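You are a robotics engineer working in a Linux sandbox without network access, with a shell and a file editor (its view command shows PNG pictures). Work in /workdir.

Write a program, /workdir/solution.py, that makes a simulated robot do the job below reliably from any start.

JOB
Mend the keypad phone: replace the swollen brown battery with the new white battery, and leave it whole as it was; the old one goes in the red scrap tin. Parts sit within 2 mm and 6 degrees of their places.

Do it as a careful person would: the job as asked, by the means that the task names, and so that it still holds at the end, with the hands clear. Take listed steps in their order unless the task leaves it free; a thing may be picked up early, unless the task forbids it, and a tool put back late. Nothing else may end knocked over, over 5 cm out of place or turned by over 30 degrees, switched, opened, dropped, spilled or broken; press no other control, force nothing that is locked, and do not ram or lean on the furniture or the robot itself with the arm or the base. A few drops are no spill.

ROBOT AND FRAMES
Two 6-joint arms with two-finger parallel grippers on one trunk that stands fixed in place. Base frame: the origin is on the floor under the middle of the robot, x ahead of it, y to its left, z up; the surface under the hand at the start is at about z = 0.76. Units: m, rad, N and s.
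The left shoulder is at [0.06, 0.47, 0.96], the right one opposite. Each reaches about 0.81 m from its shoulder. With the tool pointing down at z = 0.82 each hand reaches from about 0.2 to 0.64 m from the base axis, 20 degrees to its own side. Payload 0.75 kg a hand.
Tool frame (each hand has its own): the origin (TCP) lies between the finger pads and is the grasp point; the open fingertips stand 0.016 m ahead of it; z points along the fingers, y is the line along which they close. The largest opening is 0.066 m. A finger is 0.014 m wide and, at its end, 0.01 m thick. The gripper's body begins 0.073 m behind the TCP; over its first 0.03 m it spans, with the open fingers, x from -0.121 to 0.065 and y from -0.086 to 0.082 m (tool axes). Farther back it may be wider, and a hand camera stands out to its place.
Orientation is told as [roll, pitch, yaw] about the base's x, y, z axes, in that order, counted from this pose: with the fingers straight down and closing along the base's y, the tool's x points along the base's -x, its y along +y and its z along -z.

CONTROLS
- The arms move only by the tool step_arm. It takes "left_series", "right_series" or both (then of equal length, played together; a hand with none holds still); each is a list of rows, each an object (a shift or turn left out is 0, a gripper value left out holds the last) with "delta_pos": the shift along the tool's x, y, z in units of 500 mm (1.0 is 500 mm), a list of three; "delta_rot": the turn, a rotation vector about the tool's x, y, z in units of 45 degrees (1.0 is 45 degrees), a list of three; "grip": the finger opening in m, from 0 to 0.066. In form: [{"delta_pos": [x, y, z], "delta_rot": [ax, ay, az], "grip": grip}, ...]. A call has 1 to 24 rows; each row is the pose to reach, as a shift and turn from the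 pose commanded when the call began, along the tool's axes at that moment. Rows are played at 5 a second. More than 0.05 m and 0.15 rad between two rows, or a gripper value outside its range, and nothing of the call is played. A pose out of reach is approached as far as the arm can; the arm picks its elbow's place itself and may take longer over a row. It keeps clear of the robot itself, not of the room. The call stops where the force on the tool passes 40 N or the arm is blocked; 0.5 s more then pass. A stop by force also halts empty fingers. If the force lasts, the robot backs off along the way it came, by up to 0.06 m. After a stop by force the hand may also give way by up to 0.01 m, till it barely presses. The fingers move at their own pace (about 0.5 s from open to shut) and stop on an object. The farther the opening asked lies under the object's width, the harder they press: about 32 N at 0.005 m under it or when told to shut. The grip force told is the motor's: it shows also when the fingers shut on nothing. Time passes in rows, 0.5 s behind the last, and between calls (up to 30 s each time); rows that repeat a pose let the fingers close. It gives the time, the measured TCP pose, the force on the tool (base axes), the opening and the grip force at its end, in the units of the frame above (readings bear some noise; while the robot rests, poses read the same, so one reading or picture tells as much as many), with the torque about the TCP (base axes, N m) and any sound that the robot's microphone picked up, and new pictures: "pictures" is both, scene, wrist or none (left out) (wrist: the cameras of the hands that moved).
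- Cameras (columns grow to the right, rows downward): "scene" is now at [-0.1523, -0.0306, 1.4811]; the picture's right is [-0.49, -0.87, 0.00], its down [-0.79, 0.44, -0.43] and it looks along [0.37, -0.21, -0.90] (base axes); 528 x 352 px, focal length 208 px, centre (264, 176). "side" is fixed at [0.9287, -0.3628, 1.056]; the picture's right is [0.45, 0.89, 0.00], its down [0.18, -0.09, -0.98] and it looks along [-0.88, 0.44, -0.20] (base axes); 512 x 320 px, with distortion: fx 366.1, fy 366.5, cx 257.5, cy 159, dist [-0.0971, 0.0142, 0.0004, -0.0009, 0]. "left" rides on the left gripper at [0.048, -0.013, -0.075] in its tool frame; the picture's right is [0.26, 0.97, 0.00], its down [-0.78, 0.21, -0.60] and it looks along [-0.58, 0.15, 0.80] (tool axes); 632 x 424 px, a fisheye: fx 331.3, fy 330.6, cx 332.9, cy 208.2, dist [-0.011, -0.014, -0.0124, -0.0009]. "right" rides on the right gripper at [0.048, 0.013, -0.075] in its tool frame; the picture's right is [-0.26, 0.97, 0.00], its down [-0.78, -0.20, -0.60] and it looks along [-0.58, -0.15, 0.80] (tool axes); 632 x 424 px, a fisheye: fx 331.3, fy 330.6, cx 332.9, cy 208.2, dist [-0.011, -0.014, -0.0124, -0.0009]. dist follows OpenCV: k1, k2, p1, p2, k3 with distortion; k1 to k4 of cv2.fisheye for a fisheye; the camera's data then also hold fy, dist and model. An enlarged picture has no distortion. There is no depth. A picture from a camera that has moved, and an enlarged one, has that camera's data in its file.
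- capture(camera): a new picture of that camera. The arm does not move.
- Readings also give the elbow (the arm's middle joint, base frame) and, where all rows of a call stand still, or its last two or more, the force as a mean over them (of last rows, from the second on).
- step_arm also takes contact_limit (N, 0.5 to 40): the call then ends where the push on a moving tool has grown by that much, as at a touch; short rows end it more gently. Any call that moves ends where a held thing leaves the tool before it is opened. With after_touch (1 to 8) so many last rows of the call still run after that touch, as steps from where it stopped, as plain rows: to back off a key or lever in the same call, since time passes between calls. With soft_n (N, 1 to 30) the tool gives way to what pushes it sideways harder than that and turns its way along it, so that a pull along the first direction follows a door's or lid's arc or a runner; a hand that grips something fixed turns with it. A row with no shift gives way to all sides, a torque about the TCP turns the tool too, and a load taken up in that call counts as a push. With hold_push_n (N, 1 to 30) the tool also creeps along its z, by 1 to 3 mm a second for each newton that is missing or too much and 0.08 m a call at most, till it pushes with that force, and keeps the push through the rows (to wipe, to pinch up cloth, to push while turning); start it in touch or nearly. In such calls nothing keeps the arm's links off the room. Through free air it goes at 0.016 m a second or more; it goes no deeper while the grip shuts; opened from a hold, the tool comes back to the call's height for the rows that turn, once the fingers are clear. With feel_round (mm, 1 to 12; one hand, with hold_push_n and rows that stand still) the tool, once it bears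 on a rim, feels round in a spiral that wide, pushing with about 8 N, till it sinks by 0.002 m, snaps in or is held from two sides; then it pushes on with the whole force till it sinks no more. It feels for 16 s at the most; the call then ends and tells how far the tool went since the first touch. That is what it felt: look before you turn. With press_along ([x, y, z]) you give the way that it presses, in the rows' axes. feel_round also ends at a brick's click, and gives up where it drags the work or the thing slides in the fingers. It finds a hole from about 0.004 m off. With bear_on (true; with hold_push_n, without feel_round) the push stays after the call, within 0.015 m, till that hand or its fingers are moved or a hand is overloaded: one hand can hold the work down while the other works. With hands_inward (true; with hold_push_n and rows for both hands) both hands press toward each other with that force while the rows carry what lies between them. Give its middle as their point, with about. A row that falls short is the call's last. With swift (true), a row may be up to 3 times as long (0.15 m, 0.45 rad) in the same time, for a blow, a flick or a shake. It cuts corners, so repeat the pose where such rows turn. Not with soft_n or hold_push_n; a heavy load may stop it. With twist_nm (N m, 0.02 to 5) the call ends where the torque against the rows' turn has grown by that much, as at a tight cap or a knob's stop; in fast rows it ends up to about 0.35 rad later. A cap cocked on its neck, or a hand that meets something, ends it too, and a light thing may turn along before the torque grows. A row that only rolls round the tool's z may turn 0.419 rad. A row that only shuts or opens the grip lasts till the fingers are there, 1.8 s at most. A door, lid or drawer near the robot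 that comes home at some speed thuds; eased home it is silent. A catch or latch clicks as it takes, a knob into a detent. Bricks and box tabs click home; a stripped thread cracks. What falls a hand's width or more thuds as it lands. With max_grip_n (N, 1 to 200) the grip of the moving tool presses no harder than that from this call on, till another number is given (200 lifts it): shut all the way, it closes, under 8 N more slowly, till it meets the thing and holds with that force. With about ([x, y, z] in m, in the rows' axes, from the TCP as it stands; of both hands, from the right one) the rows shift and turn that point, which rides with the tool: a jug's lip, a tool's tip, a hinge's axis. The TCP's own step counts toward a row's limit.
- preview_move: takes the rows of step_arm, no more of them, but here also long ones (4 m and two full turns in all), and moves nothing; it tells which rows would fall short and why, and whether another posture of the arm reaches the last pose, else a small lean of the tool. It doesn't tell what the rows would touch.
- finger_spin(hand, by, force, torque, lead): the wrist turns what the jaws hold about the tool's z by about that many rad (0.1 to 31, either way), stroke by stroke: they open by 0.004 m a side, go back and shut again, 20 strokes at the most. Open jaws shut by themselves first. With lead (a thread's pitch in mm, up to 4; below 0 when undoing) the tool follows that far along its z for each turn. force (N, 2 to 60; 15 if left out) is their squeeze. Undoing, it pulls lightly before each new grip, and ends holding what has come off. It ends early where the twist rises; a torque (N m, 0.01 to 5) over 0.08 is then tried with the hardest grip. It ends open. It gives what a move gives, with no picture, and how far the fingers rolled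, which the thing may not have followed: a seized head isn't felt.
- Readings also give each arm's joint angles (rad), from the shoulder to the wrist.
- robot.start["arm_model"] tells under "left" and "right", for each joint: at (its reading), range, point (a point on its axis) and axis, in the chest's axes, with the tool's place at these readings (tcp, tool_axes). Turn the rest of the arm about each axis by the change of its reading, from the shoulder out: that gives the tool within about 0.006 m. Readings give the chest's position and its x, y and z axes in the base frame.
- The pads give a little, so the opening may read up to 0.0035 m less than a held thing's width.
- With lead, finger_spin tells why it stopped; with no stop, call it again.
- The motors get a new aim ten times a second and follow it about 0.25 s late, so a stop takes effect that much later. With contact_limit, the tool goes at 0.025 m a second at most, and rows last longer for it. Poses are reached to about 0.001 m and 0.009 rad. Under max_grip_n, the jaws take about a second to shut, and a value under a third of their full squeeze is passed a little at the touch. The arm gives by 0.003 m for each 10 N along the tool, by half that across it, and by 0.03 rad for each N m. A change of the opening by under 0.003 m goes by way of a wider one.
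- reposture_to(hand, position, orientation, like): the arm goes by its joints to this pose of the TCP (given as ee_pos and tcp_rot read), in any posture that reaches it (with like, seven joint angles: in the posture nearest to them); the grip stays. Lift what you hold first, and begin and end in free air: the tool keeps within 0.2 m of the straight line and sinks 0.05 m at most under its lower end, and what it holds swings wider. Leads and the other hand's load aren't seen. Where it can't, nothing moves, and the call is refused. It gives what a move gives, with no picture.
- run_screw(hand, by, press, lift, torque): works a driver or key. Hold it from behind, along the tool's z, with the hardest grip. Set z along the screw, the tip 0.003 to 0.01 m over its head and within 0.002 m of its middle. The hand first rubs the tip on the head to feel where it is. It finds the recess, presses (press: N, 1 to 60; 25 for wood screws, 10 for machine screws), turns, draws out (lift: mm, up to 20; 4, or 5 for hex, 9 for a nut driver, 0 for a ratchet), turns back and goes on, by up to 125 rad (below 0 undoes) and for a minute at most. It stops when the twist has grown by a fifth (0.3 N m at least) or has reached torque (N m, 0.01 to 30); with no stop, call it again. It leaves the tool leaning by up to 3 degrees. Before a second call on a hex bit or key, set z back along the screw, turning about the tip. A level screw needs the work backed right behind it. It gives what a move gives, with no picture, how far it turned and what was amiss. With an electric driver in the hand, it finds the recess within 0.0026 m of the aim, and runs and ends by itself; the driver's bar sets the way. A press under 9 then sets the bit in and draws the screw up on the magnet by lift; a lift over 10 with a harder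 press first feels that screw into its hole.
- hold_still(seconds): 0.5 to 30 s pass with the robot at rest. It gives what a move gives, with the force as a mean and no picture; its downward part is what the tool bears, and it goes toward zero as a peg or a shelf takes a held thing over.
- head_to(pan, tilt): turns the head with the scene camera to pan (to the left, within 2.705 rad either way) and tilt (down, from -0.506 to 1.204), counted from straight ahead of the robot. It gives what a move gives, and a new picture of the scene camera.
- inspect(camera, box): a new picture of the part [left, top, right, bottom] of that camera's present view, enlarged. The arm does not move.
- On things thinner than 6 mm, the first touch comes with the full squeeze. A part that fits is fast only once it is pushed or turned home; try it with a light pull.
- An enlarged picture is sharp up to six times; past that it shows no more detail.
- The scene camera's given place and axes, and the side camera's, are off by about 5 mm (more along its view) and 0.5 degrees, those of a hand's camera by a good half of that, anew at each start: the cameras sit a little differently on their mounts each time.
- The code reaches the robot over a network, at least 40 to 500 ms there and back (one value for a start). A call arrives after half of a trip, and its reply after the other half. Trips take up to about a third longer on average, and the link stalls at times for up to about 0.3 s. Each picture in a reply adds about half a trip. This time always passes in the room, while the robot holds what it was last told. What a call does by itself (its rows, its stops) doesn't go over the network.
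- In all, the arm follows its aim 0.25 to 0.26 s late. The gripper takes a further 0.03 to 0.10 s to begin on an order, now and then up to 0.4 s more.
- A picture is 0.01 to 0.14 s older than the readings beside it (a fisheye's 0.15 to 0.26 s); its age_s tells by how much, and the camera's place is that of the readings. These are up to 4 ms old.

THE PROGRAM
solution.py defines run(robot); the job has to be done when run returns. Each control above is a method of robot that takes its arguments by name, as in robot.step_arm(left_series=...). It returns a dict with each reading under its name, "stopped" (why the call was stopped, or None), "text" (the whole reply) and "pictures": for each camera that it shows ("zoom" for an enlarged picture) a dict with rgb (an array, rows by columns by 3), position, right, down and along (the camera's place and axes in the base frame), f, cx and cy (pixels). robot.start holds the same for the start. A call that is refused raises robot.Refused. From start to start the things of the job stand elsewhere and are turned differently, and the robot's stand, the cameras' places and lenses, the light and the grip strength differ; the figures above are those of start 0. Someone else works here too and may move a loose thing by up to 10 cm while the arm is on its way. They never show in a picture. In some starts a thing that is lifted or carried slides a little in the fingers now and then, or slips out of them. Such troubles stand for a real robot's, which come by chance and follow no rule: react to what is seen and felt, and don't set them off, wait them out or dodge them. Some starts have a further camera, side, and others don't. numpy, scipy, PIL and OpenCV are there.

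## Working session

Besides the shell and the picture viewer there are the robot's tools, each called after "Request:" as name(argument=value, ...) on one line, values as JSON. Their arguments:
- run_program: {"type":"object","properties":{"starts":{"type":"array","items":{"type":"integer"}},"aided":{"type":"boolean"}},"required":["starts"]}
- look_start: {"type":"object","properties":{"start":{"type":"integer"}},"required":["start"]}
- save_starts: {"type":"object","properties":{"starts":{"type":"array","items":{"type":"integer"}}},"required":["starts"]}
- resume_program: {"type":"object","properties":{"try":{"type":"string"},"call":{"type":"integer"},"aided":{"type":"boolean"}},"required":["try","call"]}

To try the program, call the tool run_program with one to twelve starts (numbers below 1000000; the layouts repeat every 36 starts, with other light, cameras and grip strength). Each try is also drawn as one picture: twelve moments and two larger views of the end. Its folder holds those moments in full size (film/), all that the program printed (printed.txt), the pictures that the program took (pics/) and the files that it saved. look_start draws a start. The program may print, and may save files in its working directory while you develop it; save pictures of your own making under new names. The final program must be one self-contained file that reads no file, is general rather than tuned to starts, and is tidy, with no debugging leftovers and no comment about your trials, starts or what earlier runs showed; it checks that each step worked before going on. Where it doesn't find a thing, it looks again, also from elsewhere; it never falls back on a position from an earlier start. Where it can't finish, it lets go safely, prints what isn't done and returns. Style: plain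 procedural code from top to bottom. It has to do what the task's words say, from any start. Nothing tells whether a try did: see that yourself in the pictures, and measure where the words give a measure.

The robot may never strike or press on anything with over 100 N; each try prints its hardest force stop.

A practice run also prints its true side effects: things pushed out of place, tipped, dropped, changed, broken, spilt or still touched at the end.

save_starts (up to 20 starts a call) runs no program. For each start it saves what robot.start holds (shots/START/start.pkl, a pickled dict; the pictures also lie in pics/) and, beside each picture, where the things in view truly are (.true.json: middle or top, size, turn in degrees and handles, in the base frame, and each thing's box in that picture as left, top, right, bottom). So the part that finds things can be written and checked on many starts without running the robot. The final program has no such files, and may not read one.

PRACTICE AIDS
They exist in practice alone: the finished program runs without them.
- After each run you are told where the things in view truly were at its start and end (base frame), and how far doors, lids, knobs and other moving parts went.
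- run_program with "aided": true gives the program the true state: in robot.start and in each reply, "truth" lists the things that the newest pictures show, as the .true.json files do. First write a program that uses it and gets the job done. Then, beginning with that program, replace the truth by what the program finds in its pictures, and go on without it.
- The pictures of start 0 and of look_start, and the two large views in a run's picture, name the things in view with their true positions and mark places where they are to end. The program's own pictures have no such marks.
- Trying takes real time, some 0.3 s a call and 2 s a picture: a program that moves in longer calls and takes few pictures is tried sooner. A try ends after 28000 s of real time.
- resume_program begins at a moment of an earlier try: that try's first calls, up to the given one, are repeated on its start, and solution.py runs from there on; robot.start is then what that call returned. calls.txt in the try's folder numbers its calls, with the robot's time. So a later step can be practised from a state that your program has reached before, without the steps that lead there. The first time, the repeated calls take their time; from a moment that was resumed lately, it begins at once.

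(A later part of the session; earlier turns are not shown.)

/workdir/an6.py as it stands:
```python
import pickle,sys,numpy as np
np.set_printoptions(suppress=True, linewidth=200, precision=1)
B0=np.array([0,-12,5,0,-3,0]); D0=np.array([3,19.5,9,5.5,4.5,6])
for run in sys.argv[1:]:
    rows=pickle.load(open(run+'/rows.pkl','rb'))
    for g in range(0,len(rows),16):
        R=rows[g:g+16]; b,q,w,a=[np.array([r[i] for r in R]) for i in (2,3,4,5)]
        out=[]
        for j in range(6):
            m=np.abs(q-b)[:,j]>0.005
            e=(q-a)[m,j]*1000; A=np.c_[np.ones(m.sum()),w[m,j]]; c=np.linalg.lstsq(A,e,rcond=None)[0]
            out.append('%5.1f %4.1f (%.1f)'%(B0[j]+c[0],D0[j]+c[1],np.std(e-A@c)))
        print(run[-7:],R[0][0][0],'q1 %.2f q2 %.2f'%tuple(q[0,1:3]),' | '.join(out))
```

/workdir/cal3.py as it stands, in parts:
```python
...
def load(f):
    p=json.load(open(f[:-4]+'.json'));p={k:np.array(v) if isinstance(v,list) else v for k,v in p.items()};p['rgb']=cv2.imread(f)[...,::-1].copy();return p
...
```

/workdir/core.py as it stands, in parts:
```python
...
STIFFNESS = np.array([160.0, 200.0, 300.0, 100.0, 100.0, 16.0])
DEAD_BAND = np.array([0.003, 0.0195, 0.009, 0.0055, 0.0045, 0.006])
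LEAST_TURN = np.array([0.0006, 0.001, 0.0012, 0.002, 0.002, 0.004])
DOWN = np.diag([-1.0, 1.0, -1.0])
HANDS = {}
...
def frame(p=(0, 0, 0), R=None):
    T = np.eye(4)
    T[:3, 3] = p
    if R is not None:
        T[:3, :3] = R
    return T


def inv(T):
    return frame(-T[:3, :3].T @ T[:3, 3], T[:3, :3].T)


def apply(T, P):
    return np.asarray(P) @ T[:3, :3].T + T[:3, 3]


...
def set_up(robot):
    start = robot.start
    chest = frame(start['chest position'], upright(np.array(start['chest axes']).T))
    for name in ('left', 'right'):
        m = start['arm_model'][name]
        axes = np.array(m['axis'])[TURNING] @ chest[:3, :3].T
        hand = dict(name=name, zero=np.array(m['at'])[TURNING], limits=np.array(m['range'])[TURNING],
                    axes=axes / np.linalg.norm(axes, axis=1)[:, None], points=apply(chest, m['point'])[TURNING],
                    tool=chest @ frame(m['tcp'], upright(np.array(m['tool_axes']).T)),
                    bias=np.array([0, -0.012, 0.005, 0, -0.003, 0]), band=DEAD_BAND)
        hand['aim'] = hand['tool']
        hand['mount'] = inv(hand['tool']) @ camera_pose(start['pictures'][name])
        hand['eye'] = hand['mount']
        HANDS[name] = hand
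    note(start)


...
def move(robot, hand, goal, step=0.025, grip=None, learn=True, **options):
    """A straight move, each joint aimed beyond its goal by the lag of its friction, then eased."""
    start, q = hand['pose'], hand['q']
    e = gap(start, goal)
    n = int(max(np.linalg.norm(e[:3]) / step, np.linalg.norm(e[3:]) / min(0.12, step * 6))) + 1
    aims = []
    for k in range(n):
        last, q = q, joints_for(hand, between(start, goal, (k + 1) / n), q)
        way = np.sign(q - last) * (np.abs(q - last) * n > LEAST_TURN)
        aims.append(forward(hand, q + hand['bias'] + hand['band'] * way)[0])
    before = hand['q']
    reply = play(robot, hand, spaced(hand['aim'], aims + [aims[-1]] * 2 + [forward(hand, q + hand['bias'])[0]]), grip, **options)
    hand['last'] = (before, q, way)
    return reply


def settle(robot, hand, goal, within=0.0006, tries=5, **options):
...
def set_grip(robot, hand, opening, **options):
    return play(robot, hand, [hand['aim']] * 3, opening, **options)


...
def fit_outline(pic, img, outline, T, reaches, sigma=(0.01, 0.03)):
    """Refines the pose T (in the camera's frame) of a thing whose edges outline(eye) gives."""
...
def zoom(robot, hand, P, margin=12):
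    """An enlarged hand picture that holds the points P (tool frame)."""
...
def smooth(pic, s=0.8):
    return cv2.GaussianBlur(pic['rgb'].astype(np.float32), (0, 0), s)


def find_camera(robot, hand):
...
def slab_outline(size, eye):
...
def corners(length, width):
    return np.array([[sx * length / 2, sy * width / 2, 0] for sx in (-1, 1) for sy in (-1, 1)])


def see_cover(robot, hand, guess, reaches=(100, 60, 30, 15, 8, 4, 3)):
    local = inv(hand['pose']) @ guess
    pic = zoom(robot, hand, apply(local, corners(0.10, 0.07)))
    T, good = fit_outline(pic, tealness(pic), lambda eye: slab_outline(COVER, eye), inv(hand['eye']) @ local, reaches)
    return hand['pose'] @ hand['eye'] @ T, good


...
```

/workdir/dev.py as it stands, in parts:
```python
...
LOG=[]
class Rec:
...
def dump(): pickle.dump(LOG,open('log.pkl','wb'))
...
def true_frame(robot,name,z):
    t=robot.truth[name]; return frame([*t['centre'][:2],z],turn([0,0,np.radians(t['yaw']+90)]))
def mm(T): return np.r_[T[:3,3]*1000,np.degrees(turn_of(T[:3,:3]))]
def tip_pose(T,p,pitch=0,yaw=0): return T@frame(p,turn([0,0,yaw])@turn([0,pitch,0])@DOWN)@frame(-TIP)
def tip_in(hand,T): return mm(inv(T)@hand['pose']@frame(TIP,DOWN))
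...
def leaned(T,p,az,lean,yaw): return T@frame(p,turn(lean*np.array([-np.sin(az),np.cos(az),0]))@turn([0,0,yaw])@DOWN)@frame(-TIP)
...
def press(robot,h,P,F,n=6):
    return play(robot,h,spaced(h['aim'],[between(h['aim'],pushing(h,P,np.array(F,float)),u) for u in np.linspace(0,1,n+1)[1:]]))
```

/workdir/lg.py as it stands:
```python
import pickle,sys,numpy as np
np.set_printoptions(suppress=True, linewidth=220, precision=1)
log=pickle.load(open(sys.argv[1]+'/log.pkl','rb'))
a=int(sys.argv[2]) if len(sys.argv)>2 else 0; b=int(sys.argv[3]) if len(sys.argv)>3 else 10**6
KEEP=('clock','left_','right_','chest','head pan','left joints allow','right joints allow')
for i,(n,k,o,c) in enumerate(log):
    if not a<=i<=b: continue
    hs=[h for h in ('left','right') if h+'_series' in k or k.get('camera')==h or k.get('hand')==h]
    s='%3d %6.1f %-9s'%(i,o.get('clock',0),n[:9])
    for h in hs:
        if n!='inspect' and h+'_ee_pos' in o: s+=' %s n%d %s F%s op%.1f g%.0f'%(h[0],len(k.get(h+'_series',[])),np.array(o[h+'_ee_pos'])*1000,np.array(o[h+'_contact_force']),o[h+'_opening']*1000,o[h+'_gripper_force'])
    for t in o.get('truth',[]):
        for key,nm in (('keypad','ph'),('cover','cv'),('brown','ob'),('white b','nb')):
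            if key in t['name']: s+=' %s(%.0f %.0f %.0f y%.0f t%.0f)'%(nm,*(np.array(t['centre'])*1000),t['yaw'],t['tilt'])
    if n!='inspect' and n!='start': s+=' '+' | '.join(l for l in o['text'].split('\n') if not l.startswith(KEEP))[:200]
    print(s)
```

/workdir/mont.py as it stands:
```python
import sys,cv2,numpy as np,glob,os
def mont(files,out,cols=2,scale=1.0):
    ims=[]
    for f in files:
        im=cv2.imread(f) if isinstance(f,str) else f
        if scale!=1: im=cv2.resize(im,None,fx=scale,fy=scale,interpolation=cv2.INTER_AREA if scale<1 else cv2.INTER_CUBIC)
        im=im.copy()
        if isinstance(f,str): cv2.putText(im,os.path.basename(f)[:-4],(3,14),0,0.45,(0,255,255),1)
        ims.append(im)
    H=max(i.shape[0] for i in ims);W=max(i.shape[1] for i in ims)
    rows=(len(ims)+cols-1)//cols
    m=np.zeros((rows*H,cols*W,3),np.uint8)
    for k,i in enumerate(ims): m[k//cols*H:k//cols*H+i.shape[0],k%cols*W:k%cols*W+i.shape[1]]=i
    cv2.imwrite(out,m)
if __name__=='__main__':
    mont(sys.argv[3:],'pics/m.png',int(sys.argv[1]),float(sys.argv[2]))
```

Request:
run_program(starts=[2,7,40], aided=true)

```text
start 2: the program ran to its end; ended at 184 s after 104 calls; force stops 0; side effects: none; picture: runs/018_start2/film.png
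truly, at the start (base frame, m): black keypad phone middle [0.403, -0.037, 0.768], turned -81.0 degrees; new white battery middle [0.415, 0.163, 0.763], turned 50.0 degrees; teal battery cover middle [0.385, -0.04, 0.772], turned -81.0 degrees; tin top [0.338, -0.184, 0.764], turned -101.0 degrees; red scrap tin middle [0.338, -0.184, 0.774], turned -101.0 degrees; battery rest middle [0.31, 0.079, 0.766], turned -105.0 degrees; charging board middle [0.55, -0.01, 0.763], turned -86.0 degrees; power bank button middle [0.614, -0.145, 0.779], slid to -0.0 (shut 0.0, open 0.002); soldering iron power button middle [0.625, -0.215, 0.796], slid to -0.0 (shut 0.0, open 0.002); red opened phone middle [0.535, 0.32, 0.764], turned -90.0 degrees; cordless soldering iron middle [0.693, -0.215, 0.786], turned 0.0 degrees; hot plate dial middle [0.685, 0.172, 0.788], turned to -50.0 degrees (shut -50.0, open 50.0); soldering iron rest middle [0.674, -0.215, 0.774], turned 0.0 degrees
truly, at the end (base frame, m): black keypad phone middle [0.403, -0.037, 0.768], turned -81.0 degrees; new white battery middle [0.415, 0.163, 0.763], turned 50.0 degrees; teal battery cover middle [0.385, -0.04, 0.772], turned -81.0 degrees; tin top [0.338, -0.184, 0.764], turned -101.0 degrees; red scrap tin middle [0.338, -0.184, 0.774], turned -101.0 degrees; battery rest middle [0.31, 0.079, 0.766], turned -105.0 degrees; charging board middle [0.55, -0.01, 0.763], turned -86.0 degrees; power bank button middle [0.614, -0.145, 0.779], slid to -0.0 (shut 0.0, open 0.002); soldering iron power button middle [0.625, -0.215, 0.796], slid to -0.0 (shut 0.0, open 0.002); wireless power bank middle [0.695, -0.12, 0.769], turned -90.0 degrees; cordless soldering iron middle [0.693, -0.215, 0.786],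 turned 0.0 degrees; soldering iron rest middle [0.674, -0.215, 0.774], turned 0.0 degrees; battery charger middle [0.725, 0.0, 0.774], turned -90.0 degrees; charger lid middle [0.737, 0.001, 0.793], turned to -0.0 degrees (shut 0.0, open 105.0); hot plate dial middle [0.685, 0.172, 0.788], turned to -50.0 degrees (shut -50.0, open 50.0); red opened phone middle [0.535, 0.32, 0.764], turned -90.0 degrees
truly, parts that move: power bank button slides from 0 (shut) to 2 (open) mm: -0 at the start, -0 to -0 on the way, -0 at the end; soldering iron power button slides from 0 (shut) to 2 (open) mm: -0 at the start, -0 to -0 on the way, -0 at the end; hot plate dial turns from -50 (shut) to 50 (open) degrees: -50 at the start, -50 to -50 on the way, -50 at the end; hot plate power button slides from 0 (shut) to 2 (open) mm: -0 at the start, -0 to -0 on the way, -0 at the end; charger lid turns from 0 (shut) to 105 (open) degrees: -0 at the start, -0 to -0 on the way, -0 at the end

start 7: the program ran to its end; ended at 193 s after 104 calls; force stops 0; side effects: none; picture: runs/018_start7/film.png
truly, at the start (base frame, m): black keypad phone middle [0.409, 0.026, 0.768], turned -45.0 degrees; new white battery middle [0.433, 0.109, 0.767], turned 3.0 degrees; teal battery cover middle [0.396, 0.013, 0.772], turned -45.0 degrees; tin top [0.463, -0.116, 0.764], turned -86.0 degrees; red scrap tin middle [0.463, -0.116, 0.774], turned -86.0 degrees; battery rest middle [0.451, 0.151, 0.766], turned -76.0 degrees; soldering iron power button middle [0.675, -0.165, 0.796], slid to -0.0 (shut 0.0, open 0.002); charging board middle [0.6, 0.04, 0.763], turned -86.0 degrees; power bank button middle [0.664, -0.095, 0.779], slid to -0.0 (shut 0.0, open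 0.002); red opened phone middle [0.585, 0.37, 0.764], turned -90.0 degrees; cordless soldering iron middle [0.742, -0.165, 0.786], turned 0.0 degrees; soldering iron rest middle [0.724, -0.165, 0.774], turned 0.0 degrees; hot plate dial middle [0.735, 0.222, 0.788], turned to -50.0 degrees (shut -50.0, open 50.0)
truly, at the end (base frame, m): black keypad phone middle [0.409, 0.026, 0.768], turned -45.0 degrees; new white battery middle [0.433, 0.109, 0.767], turned 3.0 degrees; teal battery cover middle [0.396, 0.013, 0.772], turned -45.0 degrees; tin top [0.463, -0.116, 0.764], turned -86.0 degrees; red scrap tin middle [0.463, -0.116, 0.774], turned -86.0 degrees; battery rest middle [0.451, 0.151, 0.766], turned -76.0 degrees; charging board middle [0.6, 0.04, 0.763], turned -86.0 degrees; power bank button middle [0.664, -0.095, 0.779], slid to -0.0 (shut 0.0, open 0.002); soldering iron power button middle [0.675, -0.165, 0.796], slid to -0.0 (shut 0.0, open 0.002); cordless soldering iron middle [0.742, -0.165, 0.786], turned 0.0 degrees; charger power button middle [0.727, 0.018, 0.785], slid to -0.0 (shut 0.0, open 0.002); soldering iron rest middle [0.724, -0.165, 0.774], turned 0.0 degrees; wireless power bank middle [0.745, -0.07, 0.769], turned -90.0 degrees; battery charger middle [0.775, 0.05, 0.774], turned -90.0 degrees; charger lid middle [0.787, 0.051, 0.793], turned to -0.0 degrees (shut 0.0, open 105.0); hot plate dial middle [0.735, 0.222, 0.788], turned to -50.0 degrees (shut -50.0, open 50.0)
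truly, parts that move: soldering iron power button slides from 0 (shut) to 2 (open) mm: -0 at the start, -0 to -0 on the way, -0 at the end; power bank button slides from 0 (shut) to 2 (open) mm: -0 at the start, -0 to -0 on the way, -0 at the end; hot plate dial turns from -50 (shut) to 50 (open) degrees: -50 at the start, -50 to -50 on the way, -50 at the end; charger power button slides from 0 (shut) to 2 (open) mm: -0 at the start, -0 to -0 on the way, -0 at the end; charger lid turns from 0 (shut) to 105 (open) degrees: -0 at the start, -0 to -0 on the way, -0 at the end; hot plate power button slides from 0 (shut) to 2 (open) mm: -0 at the start, -0 to -0 on the way, -0 at the end

start 40: the program ran to its end; ended at 191 s after 104 calls; force stops 0; side effects: none; picture: runs/018_start40/film.png
truly, at the start (base frame, m): black keypad phone middle [0.426, -0.034, 0.768], turned -89.0 degrees; new white battery middle [0.38, 0.137, 0.766], turned -16.0 degrees; teal battery cover middle [0.408, -0.035, 0.772], turned -89.0 degrees; tin top [0.393, -0.138, 0.764], turned -97.0 degrees; battery rest middle [0.438, 0.132, 0.766], turned -75.0 degrees; red scrap tin middle [0.393, -0.138, 0.774], turned -97.0 degrees; charging board middle [0.6, 0.04, 0.763], turned -86.0 degrees; power bank button middle [0.664, -0.095, 0.779], slid to -0.0 (shut 0.0, open 0.002); red opened phone middle [0.585, 0.37, 0.764], turned -90.0 degrees
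truly, at the end (base frame, m): black keypad phone middle [0.426, -0.034, 0.768], turned -89.0 degrees; new white battery middle [0.38, 0.137, 0.766], turned -16.0 degrees; teal battery cover middle [0.408, -0.035, 0.772], turned -89.0 degrees; tin top [0.393, -0.138, 0.764], turned -97.0 degrees; red scrap tin middle [0.393, -0.138, 0.774], turned -97.0 degrees; battery rest middle [0.438, 0.132, 0.766], turned -75.0 degrees; charging board middle [0.6, 0.04, 0.763], turned -86.0 degrees; power bank button middle [0.664, -0.095, 0.779], slid to -0.0 (shut 0.0, open 0.002); soldering iron power button middle [0.675, -0.165, 0.796], slid to -0.0 (shut 0.0, open 0.002); charger power button middle [0.727, 0.018, 0.785], slid to -0.0 (shut 0.0, open 0.002); cordless soldering iron middle [0.742, -0.165, 0.786], turned 0.0 degrees; soldering iron rest middle [0.724, -0.165, 0.774], turned 0.0 degrees; wireless power bank middle [0.745, -0.07, 0.769], turned -90.0 degrees; battery charger middle [0.775, 0.05, 0.774], turned -90.0 degrees; charger lid middle [0.787, 0.051, 0.793], turned to -0.0 degrees (shut 0.0, open 105.0); hot plate dial middle [0.735, 0.222, 0.788], turned to -50.0 degrees (shut -50.0, open 50.0)
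truly, parts that move: power bank button slides from 0 (shut) to 2 (open) mm: -0 at the start, -0 to -0 on the way, -0 at the end; soldering iron power button slides from 0 (shut) to 2 (open) mm: -0 at the start, -0 to -0 on the way, -0 at the end; charger power button slides from 0 (shut) to 2 (open) mm: -0 at the start, -0 to -0 on the way, -0 at the end; charger lid turns from 0 (shut) to 105 (open) degrees: -0 at the start, -0 to -0 on the way, -0 at the end; hot plate dial turns from -50 (shut) to 50 (open) degrees: -50 at the start, -50 to -50 on the way, -50 at the end; hot plate power button slides from 0 (shut) to 2 (open) mm: -0 at the start, -0 to -0 on the way, -0 at the end
```

```bash
cd /workdir && cat runs/018*/printed.txt | cut -c1-200 | head; python3 an6.py runs/018*
```

```text
_start2 r q1 1.00 q2 0.69   0.1  2.6 (1.3) | -18.6 21.1 (1.8) |  14.8  3.8 (3.2) |   2.1  3.4 (1.9) |  -5.6  4.7 (3.6) |   0.2  4.7 (0.8)
_start2 r q1 0.39 q2 1.79  -0.1  2.3 (1.4) |  -5.3 17.4 (1.5) |  -0.2  8.0 (1.5) |  -2.2  4.7 (2.1) |   1.1  4.0 (1.2) |   1.1  5.5 (3.8)
_start2 r q1 0.98 q2 0.79  -0.4  3.0 (1.2) | -17.6 21.3 (1.9) |   5.0  4.3 (3.0) |   1.2  2.8 (2.1) |  -4.1  5.1 (3.1) |   0.0  3.5 (1.7)
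_start2 l q1 1.00 q2 0.67  -0.3  2.4 (1.1) | -17.4 22.3 (2.8) |  12.3  7.1 (5.6) |   1.2  4.3 (2.1) |  -7.1  3.6 (2.2) |  -0.6  3.3 (2.7)
_start2 l q1 0.39 q2 1.78   0.1  2.8 (1.2) |  -4.7 17.4 (1.6) |   0.6  6.4 (1.8) |  -3.7  3.7 (1.7) |  -0.0  3.4 (2.2) |   2.3  3.0 (2.2)
_start2 l q1 1.11 q2 0.54  -0.0  2.5 (0.9) | -22.6 19.6 (3.9) |  11.0  7.2 (8.9) |   2.5  2.8 (1.1) |  -6.0  5.1 (5.7) |   2.5  5.1 (3.8)
start40 r q1 0.99 q2 0.70  -0.6  3.2 (1.2) | -18.4 22.4 (4.3) |   7.8  5.5 (7.0) |   1.0  4.2 (1.4) |  -3.8  5.1 (4.3) |  -0.5  4.2 (1.8)
start40 r q1 0.40 q2 1.78   0.9  3.0 (1.8) |  -6.4 17.2 (1.5) |   0.6  6.7 (1.4) |  -3.6  4.1 (2.0) |  -1.2  3.3 (2.1) |   1.1  4.9 (2.0)
start40 r q1 0.99 q2 0.78  -0.7  2.6 (0.7) | -24.3 17.2 (2.9) |  11.7  2.6 (3.7) |   1.7  4.9 (2.2) |  -6.2  3.6 (3.9) |  -0.1  3.6 (1.8)
start40 l q1 1.00 q2 0.68  -0.6  3.0 (1.6) | -22.4 18.6 (3.1) |  17.1  8.4 (7.6) |   1.0  4.5 (1.9) | -11.2  4.1 (5.0) |   0.1  4.1 (1.4)
start40 l q1 0.39 q2 1.79  -0.9  3.1 (0.9) |  -4.9 16.5 (1.2) |   2.6  8.0 (2.4) |  -3.2  4.6 (1.4) |  -1.6  3.7 (2.7) |   1.6  5.8 (1.9)
start40 l q1 1.13 q2 0.50  -0.1  3.1 (1.0) | -17.8 25.3 (5.8) |  22.5  7.4 (9.7) |   0.3  4.1 (1.6) | -12.7  1.6 (5.2) |   6.8  4.2 (3.2)
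_start7 r q1 0.99 q2 0.68  -0.6  3.7 (0.9) | -19.1 21.5 (3.5) |   8.4  8.2 (5.2) |   3.4  4.0 (1.1) |  -6.4  3.7 (5.2) |  -0.6  3.0 (1.5)
_start7 r q1 0.40 q2 1.78   0.8  3.1 (1.8) |  -4.7 18.2 (1.0) |  -1.0  7.1 (2.5) |   1.3  3.1 (1.9) |  -0.1  4.1 (2.4) |  -1.2  3.8 (2.5)
_start7 r q1 0.98 q2 0.79   0.8  3.6 (1.0) | -15.6 22.8 (3.9) |  -0.1  6.7 (4.9) |   4.8  3.8 (1.6) |  -3.0  4.5 (3.0) |  -0.8  4.5 (2.2)
_start7 l q1 0.99 q2 0.70   0.3  2.4 (1.0) | -15.6 22.7 (2.2) |   8.0  4.5 (5.3) |   4.0  4.0 (1.1) |  -4.5  4.4 (5.6) |  -0.2  4.4 (2.6)
_start7 l q1 0.39 q2 1.79   0.4  2.5 (1.2) |  -9.7 21.8 (2.4) |   0.6  7.4 (1.7) |   0.8  4.0 (1.5) |  -0.0  3.3 (2.5) |   0.1  4.2 (2.6)
_start7 l q1 1.09 q2 0.57  -0.4  2.1 (1.2) | -19.5 21.9 (3.5) |   9.5  6.5 (6.7) |   4.2  4.1 (1.5) |  -5.7  3.8 (4.1) |   2.6  3.9 (2.3)
```

```bash
cd /workdir && export OMP_NUM_THREADS=1 && python3 - <<'E'
s=open('core.py').read()
s=s.replace("""    hand['last'] = (before, q, way)
""","""    if learn and not reply['stopped']:
        sure = np.abs(q - before) > 2 * LEAST_TURN
        hand['bias'] = hand['bias'] + 0.4 * sure * np.clip(q - hand['q'], -0.02, 0.02)
""")
s=s.replace("DEAD_BAND = np.array([0.003, 0.0195, 0.009, 0.0055, 0.0045, 0.006])","DEAD_BAND = np.array([0.0028, 0.0195, 0.007, 0.004, 0.004, 0.0042])")
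s=s.replace("hand['band']","DEAD_BAND").replace(", band=DEAD_BAND","")
open('core.py','w').write(s)
E
cat > e16.py <<'E'
def brightness(pic): return np.log(smooth(pic)+12)*40
BATT=(0.053,0.034,0.0008,0.0002,0.0055)
def see_slab(robot,hand,guess,size,reaches=(60,30,15,8,4,3)):
    local = inv(hand['pose']) @ guess
    pic = zoom(robot, hand, apply(local, corners(size[0]+0.02, size[1]+0.02)))
    f=smooth(pic); img=np.clip(100*(f[...,1]-f[...,2])/(f[...,1]+f[...,2]+30),0,12)*2
    T, good = fit_outline(pic, img, lambda eye: slab_outline(size, eye), inv(hand['eye']) @ local, reaches,(0.003,0.003))
    return hand['pose'] @ hand['eye'] @ T, good
def run(robot):
    robot=Rec(robot); set_up(robot)
    L,R=HANDS['left'],HANDS['right']
    C=true_frame(robot,'teal battery cover',0.776)
    move(robot,R,frame([0.33,-0.25,0.95],DOWN))
    find_camera(robot,R)
    az,lean,yaw=np.radians([55,40,45])
    move(robot,L,leaned(C,[0.06,0.02,0.06],az,lean,yaw))
    find_camera(robot,L)
    CL,good=see_cover(robot,L,C)
    settle(robot,L,leaned(CL,[0.058,0.003,0.015],az,lean,yaw),step=0.01,tries=2)
    CL,good=see_cover(robot,L,CL); print('L tip',tip_in(L,CL),good,mm(CL))
    h=R
    move(robot,L,leaned(CL,[0.058,0.003,0.012],az,lean,yaw),step=0.01,grip=0.0)
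    move(robot,h,tip_pose(C,[-0.06,-0.03,0.06],-0.5))
    move(robot,h,tip_pose(C,[-0.02,0,0.04],-0.5))
    for z in (0.02,0.006,-0.0045):
        C,good=see_cover(robot,h,C); print('tip',tip_in(h,C),good,mm(C))
        n=len(LOG); ok=settle(robot,h,tip_pose(C,[0,0,z],-0.5),step=0.01,tries=3); print(ok,len(LOG)-n,h['bias']*1000)
    r=set_grip(robot,h,0.04,max_grip_n=20); print(r['right_opening'],r['right_gripper_force'])
    C,good=see_cover(robot,h,C); print('tip',tip_in(h,C),good,mm(C))
    held=inv(C)@h['pose']
    PL=leaned(CL,[0.058,0.003,0.004],az,lean,yaw)
    move(robot,L,PL,step=0.004,learn=False)
    press(robot,L,PL,[0,0,-5],4); print('L',tip_in(L,CL),L['force'])
    move(robot,R,frame([0,0,0.02])@R['pose'],step=0.002)
    move(robot,R,frame([-0.06,-0.18,0.12])@R['pose'])
    move(robot,L,frame([0,0,0.03])@L['pose'],step=0.01)
    move(robot,R,frame([0.28,-0.36,0.95],DOWN))
    move(robot,L,frame([0,0.03,0.03])@L['pose'],step=0.01,grip=0.05)
    h=L
    move(robot,h,tip_pose(CL,[0,0,0.03],-0.2))
    B=CL@frame([-0.002,0,-0.003])
    for z in (0.015,0.004,-0.0038):
        B,good=see_slab(robot,h,B,BATT); print('tip',tip_in(h,B),good,mm(B))
        settle(robot,h,tip_pose(B,[0,0,z],-0.2),step=0.01,tries=3)
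    r=set_grip(robot,h,0.02,max_grip_n=12); print(r['left_opening'],r['left_gripper_force'])
    B,good=see_slab(robot,h,B,BATT); print('tip',tip_in(h,B),good,mm(B))
    move(robot,h,frame([0,0,0.02])@h['pose'],step=0.003)
    B2,good=see_slab(robot,h,frame([0,0,0.02])@B,BATT); print('tip',tip_in(h,B2),good,mm(B2))
    move(robot,h,frame([0.0,0.1,0.0])@h['pose'])
    move(robot,h,frame([0.0,0.0,-0.026])@h['pose'],step=0.005)
    set_grip(robot,h,0.066)
    move(robot,h,frame([0.0,0.0,0.04])@h['pose'])
    for p,pitch,yaw in (([0,0,0.01],0,0),([0.0,0,0.01],0.3,0),([-0.01,0,0.01],-0.5,0),([0,0,0.01],0.0,np.pi/2),([0,0,0.01],0.0,-np.pi/2),([0,0,0.01],0.5,-np.pi),([0,0,0.01],0,-np.pi)):
        move(robot,L,tip_pose(CL,np.array(p)+[0,0,0.015],pitch,yaw))
        settle(robot,L,tip_pose(CL,p,pitch,yaw),tries=1)
        zoom(robot,L,apply(inv(L['pose'])@CL@frame([0.0187,0,-0.004]),corners(0.116,0.05)))
    N=true_frame(robot,'new white battery',0.766)
    move(robot,L,tip_pose(CL,[0,0,0.06],0,-1.5))
    for yaw in (-np.pi,-np.pi/2):
        move(robot,L,tip_pose(N,[0,0,0.02],0,yaw))
        zoom(robot,L,apply(inv(L['pose'])@N,corners(0.07,0.05)))
    dump()
E
cat core.py dev.py e16.py > solution.py
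```

```text
(no output)
```

Request:
run_program(starts=[2], aided=true)

```text
start 2: the program ran to its end; ended at 141 s after 79 calls; force stops 0; side effects: kp cover on the floor; picture: runs/019_start2/film.png
truly, at the start (base frame, m): black keypad phone middle [0.403, -0.037, 0.768], turned -81.0 degrees; new white battery middle [0.415, 0.163, 0.763], turned 50.0 degrees; teal battery cover middle [0.385, -0.04, 0.772], turned -81.0 degrees; tin top [0.338, -0.184, 0.764], turned -101.0 degrees; red scrap tin middle [0.338, -0.184, 0.774], turned -101.0 degrees; battery rest middle [0.31, 0.079, 0.766], turned -105.0 degrees; charging board middle [0.55, -0.01, 0.763], turned -86.0 degrees; power bank button middle [0.614, -0.145, 0.779], slid to -0.0 (shut 0.0, open 0.002); soldering iron power button middle [0.625, -0.215, 0.796], slid to -0.0 (shut 0.0, open 0.002); red opened phone middle [0.535, 0.32, 0.764], turned -90.0 degrees; cordless soldering iron middle [0.693, -0.215, 0.786], turned 0.0 degrees; hot plate dial middle [0.685, 0.172, 0.788], turned to -50.0 degrees (shut -50.0, open 50.0); soldering iron rest middle [0.674, -0.215, 0.774], turned 0.0 degrees
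truly, at the end (base frame, m): black keypad phone middle [0.402, 0.066, 0.77], turned -81.0 degrees; new white battery middle [0.415, 0.163, 0.763], turned 50.0 degrees; teal battery cover middle [0.237, -0.339, 0.004], turned 33.0 degrees; swollen brown battery middle [0.382, 0.063, 0.773], turned -81.0 degrees; tin top [0.338, -0.184, 0.764], turned -101.0 degrees; battery rest middle [0.31, 0.078, 0.766], turned -105.0 degrees; red opened phone middle [0.535, 0.32, 0.764], turned -90.0 degrees; charging board middle [0.55, -0.01, 0.763], turned -86.0 degrees; red scrap tin middle [0.338, -0.184, 0.774], turned -101.0 degrees; hot plate dial middle [0.685, 0.172, 0.788], turned to -50.0 degrees (shut -50.0, open 50.0); hot plate power button middle [0.693, 0.298, 0.791], slid to -0.0 (shut 0.0, open 0.002); screen hot plate middle [0.75, 0.23, 0.796], turned -90.0 degrees; battery charger middle [0.725, 0.0, 0.774], turned -90.0 degrees; charger lid middle [0.737, 0.001, 0.793], turned to -0.0 degrees (shut 0.0, open 105.0); power bank button middle [0.614, -0.145, 0.779], slid to -0.0 (shut 0.0, open 0.002); gold back cover middle [0.68, 0.405, 0.763], turned -4.0 degrees
truly, parts that move: power bank button slides from 0 (shut) to 2 (open) mm: -0 at the start, -0 to -0 on the way, -0 at the end; soldering iron power button slides from 0 (shut) to 2 (open) mm: -0 at the start, -0 to -0 on the way, -0 at the end; hot plate dial turns from -50 (shut) to 50 (open) degrees: -50 at the start, -50 to -50 on the way, -50 at the end; charger lid turns from 0 (shut) to 105 (open) degrees: -0 at the start, -0 to -0 on the way, -0 at the end; charger power button slides from 0 (shut) to 2 (open) mm: -0 at the start, -0 to -0 on the way, -0 at the end; hot plate power button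 slides from 0 (shut) to 2 (open) mm: -0 at the start, -0 to -0 on the way, -0 at the end
eye right [-0.87  0.18  3.16 -0.56  0.03  1.01] 0.8452380952380952
eye left [ 1.25  2.98  1.   -0.15  0.06  0.17] 0.9761904761904762
L tip [ 56.5    5.85  14.43 -22.13  34.49  43.27] 0.9032258064516129 [381.72 -32.42 772.11   2.07  -0.14   7.43]
tip [-18.85  -3.13  42.07   0.53 -27.04  -2.71] 0.9516129032258065 [383.91 -37.08 776.03  -1.29  -1.55  11.54]
True 2 [  0.84  -3.87  14.22 -10.06 -17.73  13.88]
tip [  0.52   0.77  20.31   0.11 -28.66   0.1 ] 0.7741935483870968 [383.63 -37.95 775.32  -1.36  -1.5   11.43]
True 3 [  0.58  -2.02  12.65 -10.01 -18.27  15.46]
tip [ -0.52  -0.83   4.88  -0.06 -28.37  -0.25] 0.7419354838709677 [383.82 -37.03 775.94  -1.23  -1.53  11.58]
False 3 [  0.58  -2.31  12.65 -11.2  -16.39  17.53]
0.0492 18.5
tip [  0.65   0.12  -4.5   -0.17 -28.53  -0.41] 0.7903225806451613 [382.94 -37.37 774.86  -1.24  -1.46  12.08]
L [ 57.12   1.51   5.32 -22.25  34.8   43.03] [-6.5  4.2  9.7]
   call 27 step_arm heard: pop
   call 30 step_arm heard: thud | stopped in row 7 (right hand): the held thing left the tool; the commanded pose is now the measured one
tip [  2.36  -2.25  24.03   0.43 -11.25  -0.73] 0.0967741935483871 [379.04 -30.41 776.69   1.87  -0.29   8.21]
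tip [ -0.25  -0.31  18.08  -0.01 -11.25  -0.82] 0.24193548387096775 [379.39 -30.16 774.19   1.76  -0.45   8.98]
tip [ -1.15   1.89   4.68  -0.02 -11.25  -0.99] 0.3387096774193548 [380.61 -30.34 772.14   1.97  -0.64   9.98]
0.0479 9.3
tip [ -1.62   1.33  -6.14  -0.24 -10.96  -0.18] 0.4838709677419355 [381.11 -30.81 772.7    2.25  -0.83  10.09]
tip [  2.88   0.42  -4.07  -0.01 -10.76   0.13] 0.3225806451612903 [375.36 -29.23 788.06   2.46  -0.76   9.68]
```

```bash
cd /workdir && python3 mont.py 4 0.55 $(ls runs/019_start2/pics/*zoom.png | tail -12)
```

```text
(no output)
```

View /workdir/pics/m.png

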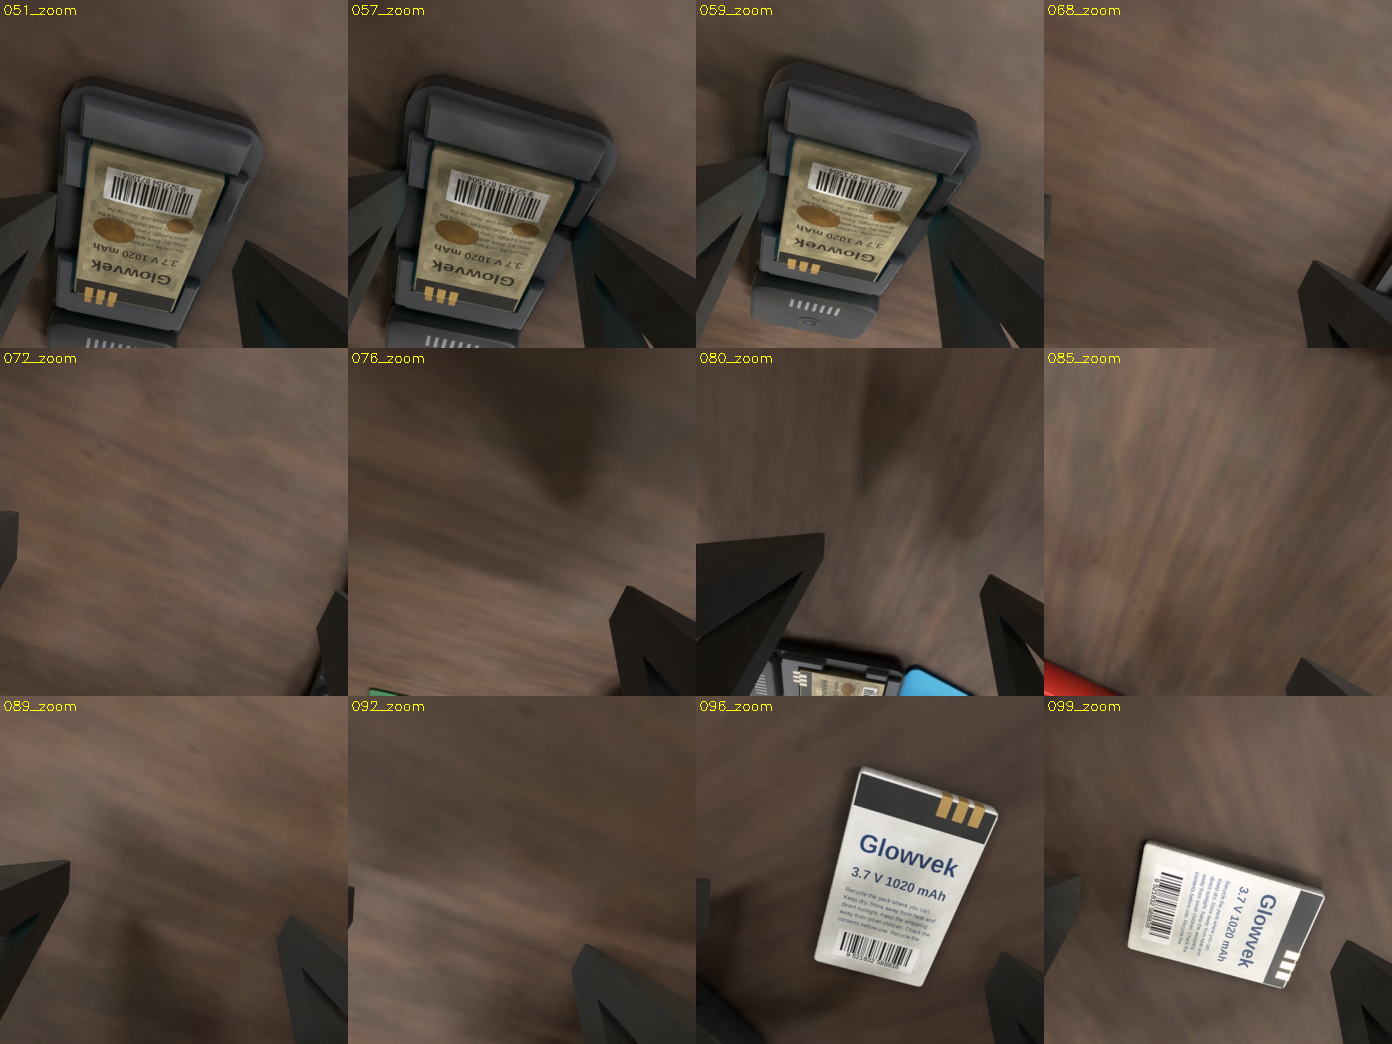

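```bash
cd /workdir && python3 lg.py runs/019_start2 1 32 | sed 's/nb([^)]*)//'; python3 - <<'E'
import pickle,numpy as np
np.set_printoptions(suppress=True, linewidth=220, precision=1)
log=pickle.load(open('/workdir/runs/019_start2/log.pkl','rb'))
for i in range(1,32):
    print(i,log[i][0],log[i][3]['right']['bias']*1000,log[i][3]['left']['bias']*1000)
E
```

```text
  1    3.5 step_arm  r n9 [ 328.9 -251.   957. ] F[-3.  -2.9 -2.2] op66.0 g0 ph(403 -37 768 y-81 t0)  cv(385 -40 772 y-81 t0) 
  2    0.0 inspect   ph(403 -37 768 y-81 t0)  cv(385 -40 772 y-81 t0)
  3    9.8 step_arm  l n13 [449.    0.5 847.8] F[1.  0.  0.5] op66.0 g0 ph(403 -37 768 y-81 t0)  cv(385 -40 772 y-81 t0) 
  4    0.0 inspect   ph(403 -37 768 y-81 t0)  cv(385 -40 772 y-81 t0)
  5    0.0 inspect   ph(403 -37 768 y-81 t0)  cv(385 -40 772 y-81 t0)
  6   14.9 step_arm  l n8 [445.  -11.7 799. ] F[-1.4  0.  -1. ] op66.0 g0 ph(403 -37 768 y-81 t0)  cv(385 -40 772 y-81 t0) 
  7   16.4 step_arm  l n4 [445.8  -9.4 798. ] F[-5.2  4.5 -0.2] op66.0 g0 ph(403 -37 768 y-81 t0)  cv(385 -40 772 y-81 t0) 
  8    0.0 inspect   ph(403 -37 768 y-81 t0)  cv(385 -40 772 y-81 t0)
  9   18.1 step_arm  l n4 [445.3 -14.4 796.4] F[-6.3  6.8  0.7] op0.1 g26 ph(403 -37 768 y-81 t0)  cv(385 -40 772 y-81 t0) 
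 10   21.2 step_arm  r n12 [326.7 -80.6 855.6] F[-0.4 -1.6 -1.1] op66.0 g0 ph(403 -37 768 y-81 t0)  cv(385 -40 772 y-81 t0) 
 11   23.1 step_arm  r n6 [361.1 -44.9 833.8] F[-2.3 -5.1 -1.3] op66.0 g0 ph(403 -37 768 y-81 t0)  cv(385 -40 772 y-81 t0) 
 12    0.0 inspect   ph(403 -37 768 y-81 t0)  cv(385 -40 772 y-81 t0)
 13   25.2 step_arm  r n6 [379.  -37.1 812.2] F[0.4 2.  0.2] op66.0 g0 ph(403 -37 768 y-81 t0)  cv(385 -40 772 y-81 t0) 
 14   26.7 step_arm  r n4 [378.2 -38.8 811.8] F[-0.1 -0.7 -0.8] op66.0 g0 ph(403 -37 768 y-81 t0)  cv(385 -40 772 y-81 t0) 
 15    0.0 inspect   ph(403 -37 768 y-81 t0)  cv(385 -40 772 y-81 t0)
 16   28.6 step_arm  r n5 [379.2 -41.3 797.2] F[ 0.7 -0.7 -0.6] op66.0 g0 ph(403 -37 768 y-81 t0)  cv(385 -40 772 y-81 t0) 
 17   30.1 step_arm  r n4 [378.7 -38.9 798.8] F[ 0.   0.2 -0.1] op66.0 g0 ph(403 -37 768 y-81 t0)  cv(385 -40 772 y-81 t0) 
 18   31.6 step_arm  r n4 [378.9 -39.7 795. ] F[ 1.3  1.  -0.9] op66.0 g0 ph(403 -37 768 y-81 t0)  cv(385 -40 772 y-81 t0) 
 19    0.0 inspect   ph(403 -37 768 y-81 t0)  cv(385 -40 772 y-81 t0)
 20   33.3 step_arm  r n4 [378.8 -37.5 788.7] F[ 0.3  0.2 -0.9] op66.0 g0 ph(403 -37 768 y-81 t0)  cv(385 -40 772 y-81 t0) 
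 21   34.8 step_arm  r n4 [378.8 -39.6 786.5] F[ 0.  -1.  -0.7] op66.0 g0 ph(403 -37 768 y-81 t0)  cv(385 -40 772 y-81 t0) 
 22   36.3 step_arm  r n4 [379.9 -39.1 785.7] F[-0.8 -1.8  0. ] op66.0 g0 ph(403 -37 768 y-81 t0)  cv(385 -40 772 y-81 t0) 
 23   38.2 step_arm  r n3 [380.2 -39.3 786.1] F[-1.2 -2.6  0.9] op49.2 g18 ph(403 -37 768 y-81 t0)  cv(385 -40 772 y-81 t0) 
 24    0.0 inspect   ph(403 -37 768 y-81 t0)  cv(385 -40 772 y-81 t0)
 25   40.3 step_arm  l n6 [444.3 -13.7 788.7] F[ 7.9 -5.9  2.2] op0.1 g26 ph(403 -37 768 y-81 t0)  cv(385 -40 772 y-81 t0) 
 26   41.8 step_arm  l n4 [444.2 -13.6 789. ] F[-6.5  4.2  9.7] op0.1 g26 ph(403 -37 768 y-81 t0)  cv(385 -40 772 y-81 t0) 
 27   45.3 step_arm  r n14 [379. -38. 805.] F[ 2.6  6.3 -1. ] op49.2 g18 ph(402 -38 768 y-80 t0)  cv(384 -40 789 y-80 t0) heard: pop
 28   49.2 step_arm  r n12 [ 320.4 -218.   930. ] F[1.3 0.2 0.1] op48.9 g17 ph(402 -38 768 y-80 t0)  cv(324 -218 909 y-81 t1) 
 29   51.2 step_arm  l n7 [444.2 -13.2 813.7] F[ 3.8 -4.  -1.3] op0.1 g26 ph(402 -36 768 y-80 t0)  cv(324 -218 909 y-81 t1) 
 30   53.2 step_arm  r n10 [ 294.9 -313.3  948.3] F[-2.2 -1.   1.1] op39.7 g0 ph(402 -36 768 y-80 t0)  cv(271 -317 49 y26 t78) heard: thud | stopped in row 7 (right hand): the held thing left the tool; the commanded pose is now the measured one
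 31   55.6 step_arm  l n8 [440.   18.4 834. ] F[-3.8  4.  -1.3] op49.8 g0 ph(402 -36 768 y-80 t0)  cv(237 -339 4 y33 t0) 
 32   59.0 step_arm  l n13 [382.1 -33.2 817.1] F[ 3.2 -7.   0.2] op49.8 g0 ph(402 -36 768 y-80 t0)  cv(237 -339 4 y33 t0) 
1 step_arm [  0. -12.   5.   0.  -3.   0.] [  0. -12.   5.   0.  -3.   0.]
2 inspect [ 0.7 -6.1  6.7  0.  -7.7  0.3] [  0. -12.   5.   0.  -3.   0.]
3 step_arm [ 0.7 -6.1  6.7  0.  -7.7  0.3] [  0. -12.   5.   0.  -3.   0.]
4 inspect [ 0.7 -6.1  6.7  0.  -7.7  0.3] [  0.9 -11.7   5.2   0.2  -3.6  -1.5]
5 inspect [ 0.7 -6.1  6.7  0.  -7.7  0.3] [  0.9 -11.7   5.2   0.2  -3.6  -1.5]
6 step_arm [ 0.7 -6.1  6.7  0.  -7.7  0.3] [  0.9 -11.7   5.2   0.2  -3.6  -1.5]
7 step_arm [ 0.7 -6.1  6.7  0.  -7.7  0.3] [  0.7 -12.3   5.7  -0.3  -3.4  -1.6]
8 inspect [ 0.7 -6.1  6.7  0.  -7.7  0.3] [  0.7 -12.3   5.7  -0.3  -3.4  -1.6]
9 step_arm [ 0.7 -6.1  6.7  0.  -7.7  0.3] [  0.7 -12.3   5.7  -0.3  -3.4  -1.6]
10 step_arm [ 0.7 -6.1  6.7  0.  -7.7  0.3] [  0.7 -13.4  10.   -0.3  -6.1  -5. ]
11 step_arm [  0.9  -4.2   9.1  -2.4 -11.7   5.4] [  0.7 -13.4  10.   -0.3  -6.1  -5. ]
12 inspect [  0.6  -3.5  11.   -5.1 -15.4   9.2] [  0.7 -13.4  10.   -0.3  -6.1  -5. ]
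13 step_arm [  0.6  -3.5  11.   -5.1 -15.4   9.2] [  0.7 -13.4  10.   -0.3  -6.1  -5. ]
14 step_arm [  0.8  -3.9  14.   -9.6 -18.   13.3] [  0.7 -13.4  10.   -0.3  -6.1  -5. ]
15 inspect [  0.8  -3.9  14.2 -10.1 -17.7  13.9] [  0.7 -13.4  10.   -0.3  -6.1  -5. ]
16 step_arm [  0.8  -3.9  14.2 -10.1 -17.7  13.9] [  0.7 -13.4  10.   -0.3  -6.1  -5. ]
17 step_arm [  0.8  -2.5  12.2 -10.  -18.3  15.5] [  0.7 -13.4  10.   -0.3  -6.1  -5. ]
18 step_arm [  0.6  -2.   12.6 -10.  -18.3  15.5] [  0.7 -13.4  10.   -0.3  -6.1  -5. ]
19 inspect [  0.6  -2.   12.6 -10.  -18.3  15.5] [  0.7 -13.4  10.   -0.3  -6.1  -5. ]
20 step_arm [  0.6  -2.   12.6 -10.  -18.3  15.5] [  0.7 -13.4  10.   -0.3  -6.1  -5. ]
21 step_arm [  0.6  -0.5  12.6 -10.6 -17.1  17.5] [  0.7 -13.4  10.   -0.3  -6.1  -5. ]
22 step_arm [  0.6  -1.4  12.6 -10.6 -17.1  17.5] [  0.7 -13.4  10.   -0.3  -6.1  -5. ]
23 step_arm [  0.6  -2.3  12.6 -11.2 -16.4  17.5] [  0.7 -13.4  10.   -0.3  -6.1  -5. ]
24 inspect [  0.6  -2.3  12.6 -11.2 -16.4  17.5] [  0.7 -13.4  10.   -0.3  -6.1  -5. ]
25 step_arm [  0.6  -2.3  12.6 -11.2 -16.4  17.5] [  0.7 -13.4  10.   -0.3  -6.1  -5. ]
26 step_arm [  0.6  -2.3  12.6 -11.2 -16.4  17.5] [  0.7 -13.4  10.   -0.3  -6.1  -5. ]
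27 step_arm [  0.6  -2.3  12.6 -11.2 -16.4  17.5] [  0.7 -13.4  10.   -0.3  -6.1  -5. ]
28 step_arm [  0.6  -4.9  12.6 -13.2 -16.   20. ] [  0.7 -13.4  10.   -0.3  -6.1  -5. ]
29 step_arm [  1.2   0.7  14.7 -14.  -16.   18.4] [  0.7 -13.4  10.   -0.3  -6.1  -5. ]
30 step_arm [  1.2   0.7  14.7 -14.  -16.   18.4] [  0.7 -16.4  10.   -0.2  -3.5  -3.5]
31 step_arm [  1.2   0.7  14.7 -14.  -16.   18.4] [  0.7 -16.4  10.   -0.2  -3.5  -3.5]
```

```bash
cd /workdir && python3 - <<'E'
import cv2,numpy as np
from mont import mont
ims=[cv2.imread(f) for f in ('runs/016_start2/pics/051_zoom.png','runs/016_start2/pics/068_zoom.png','runs/016_start2/pics/061_zoom.png','runs/019_start2/pics/051_zoom.png')]
ims=[(np.clip(i/255*1.6,0,1)**0.8*255).astype(np.uint8) for i in ims]
mont(ims,'pics/m.png',2,1.25)
E
```

```text
(no output)
```

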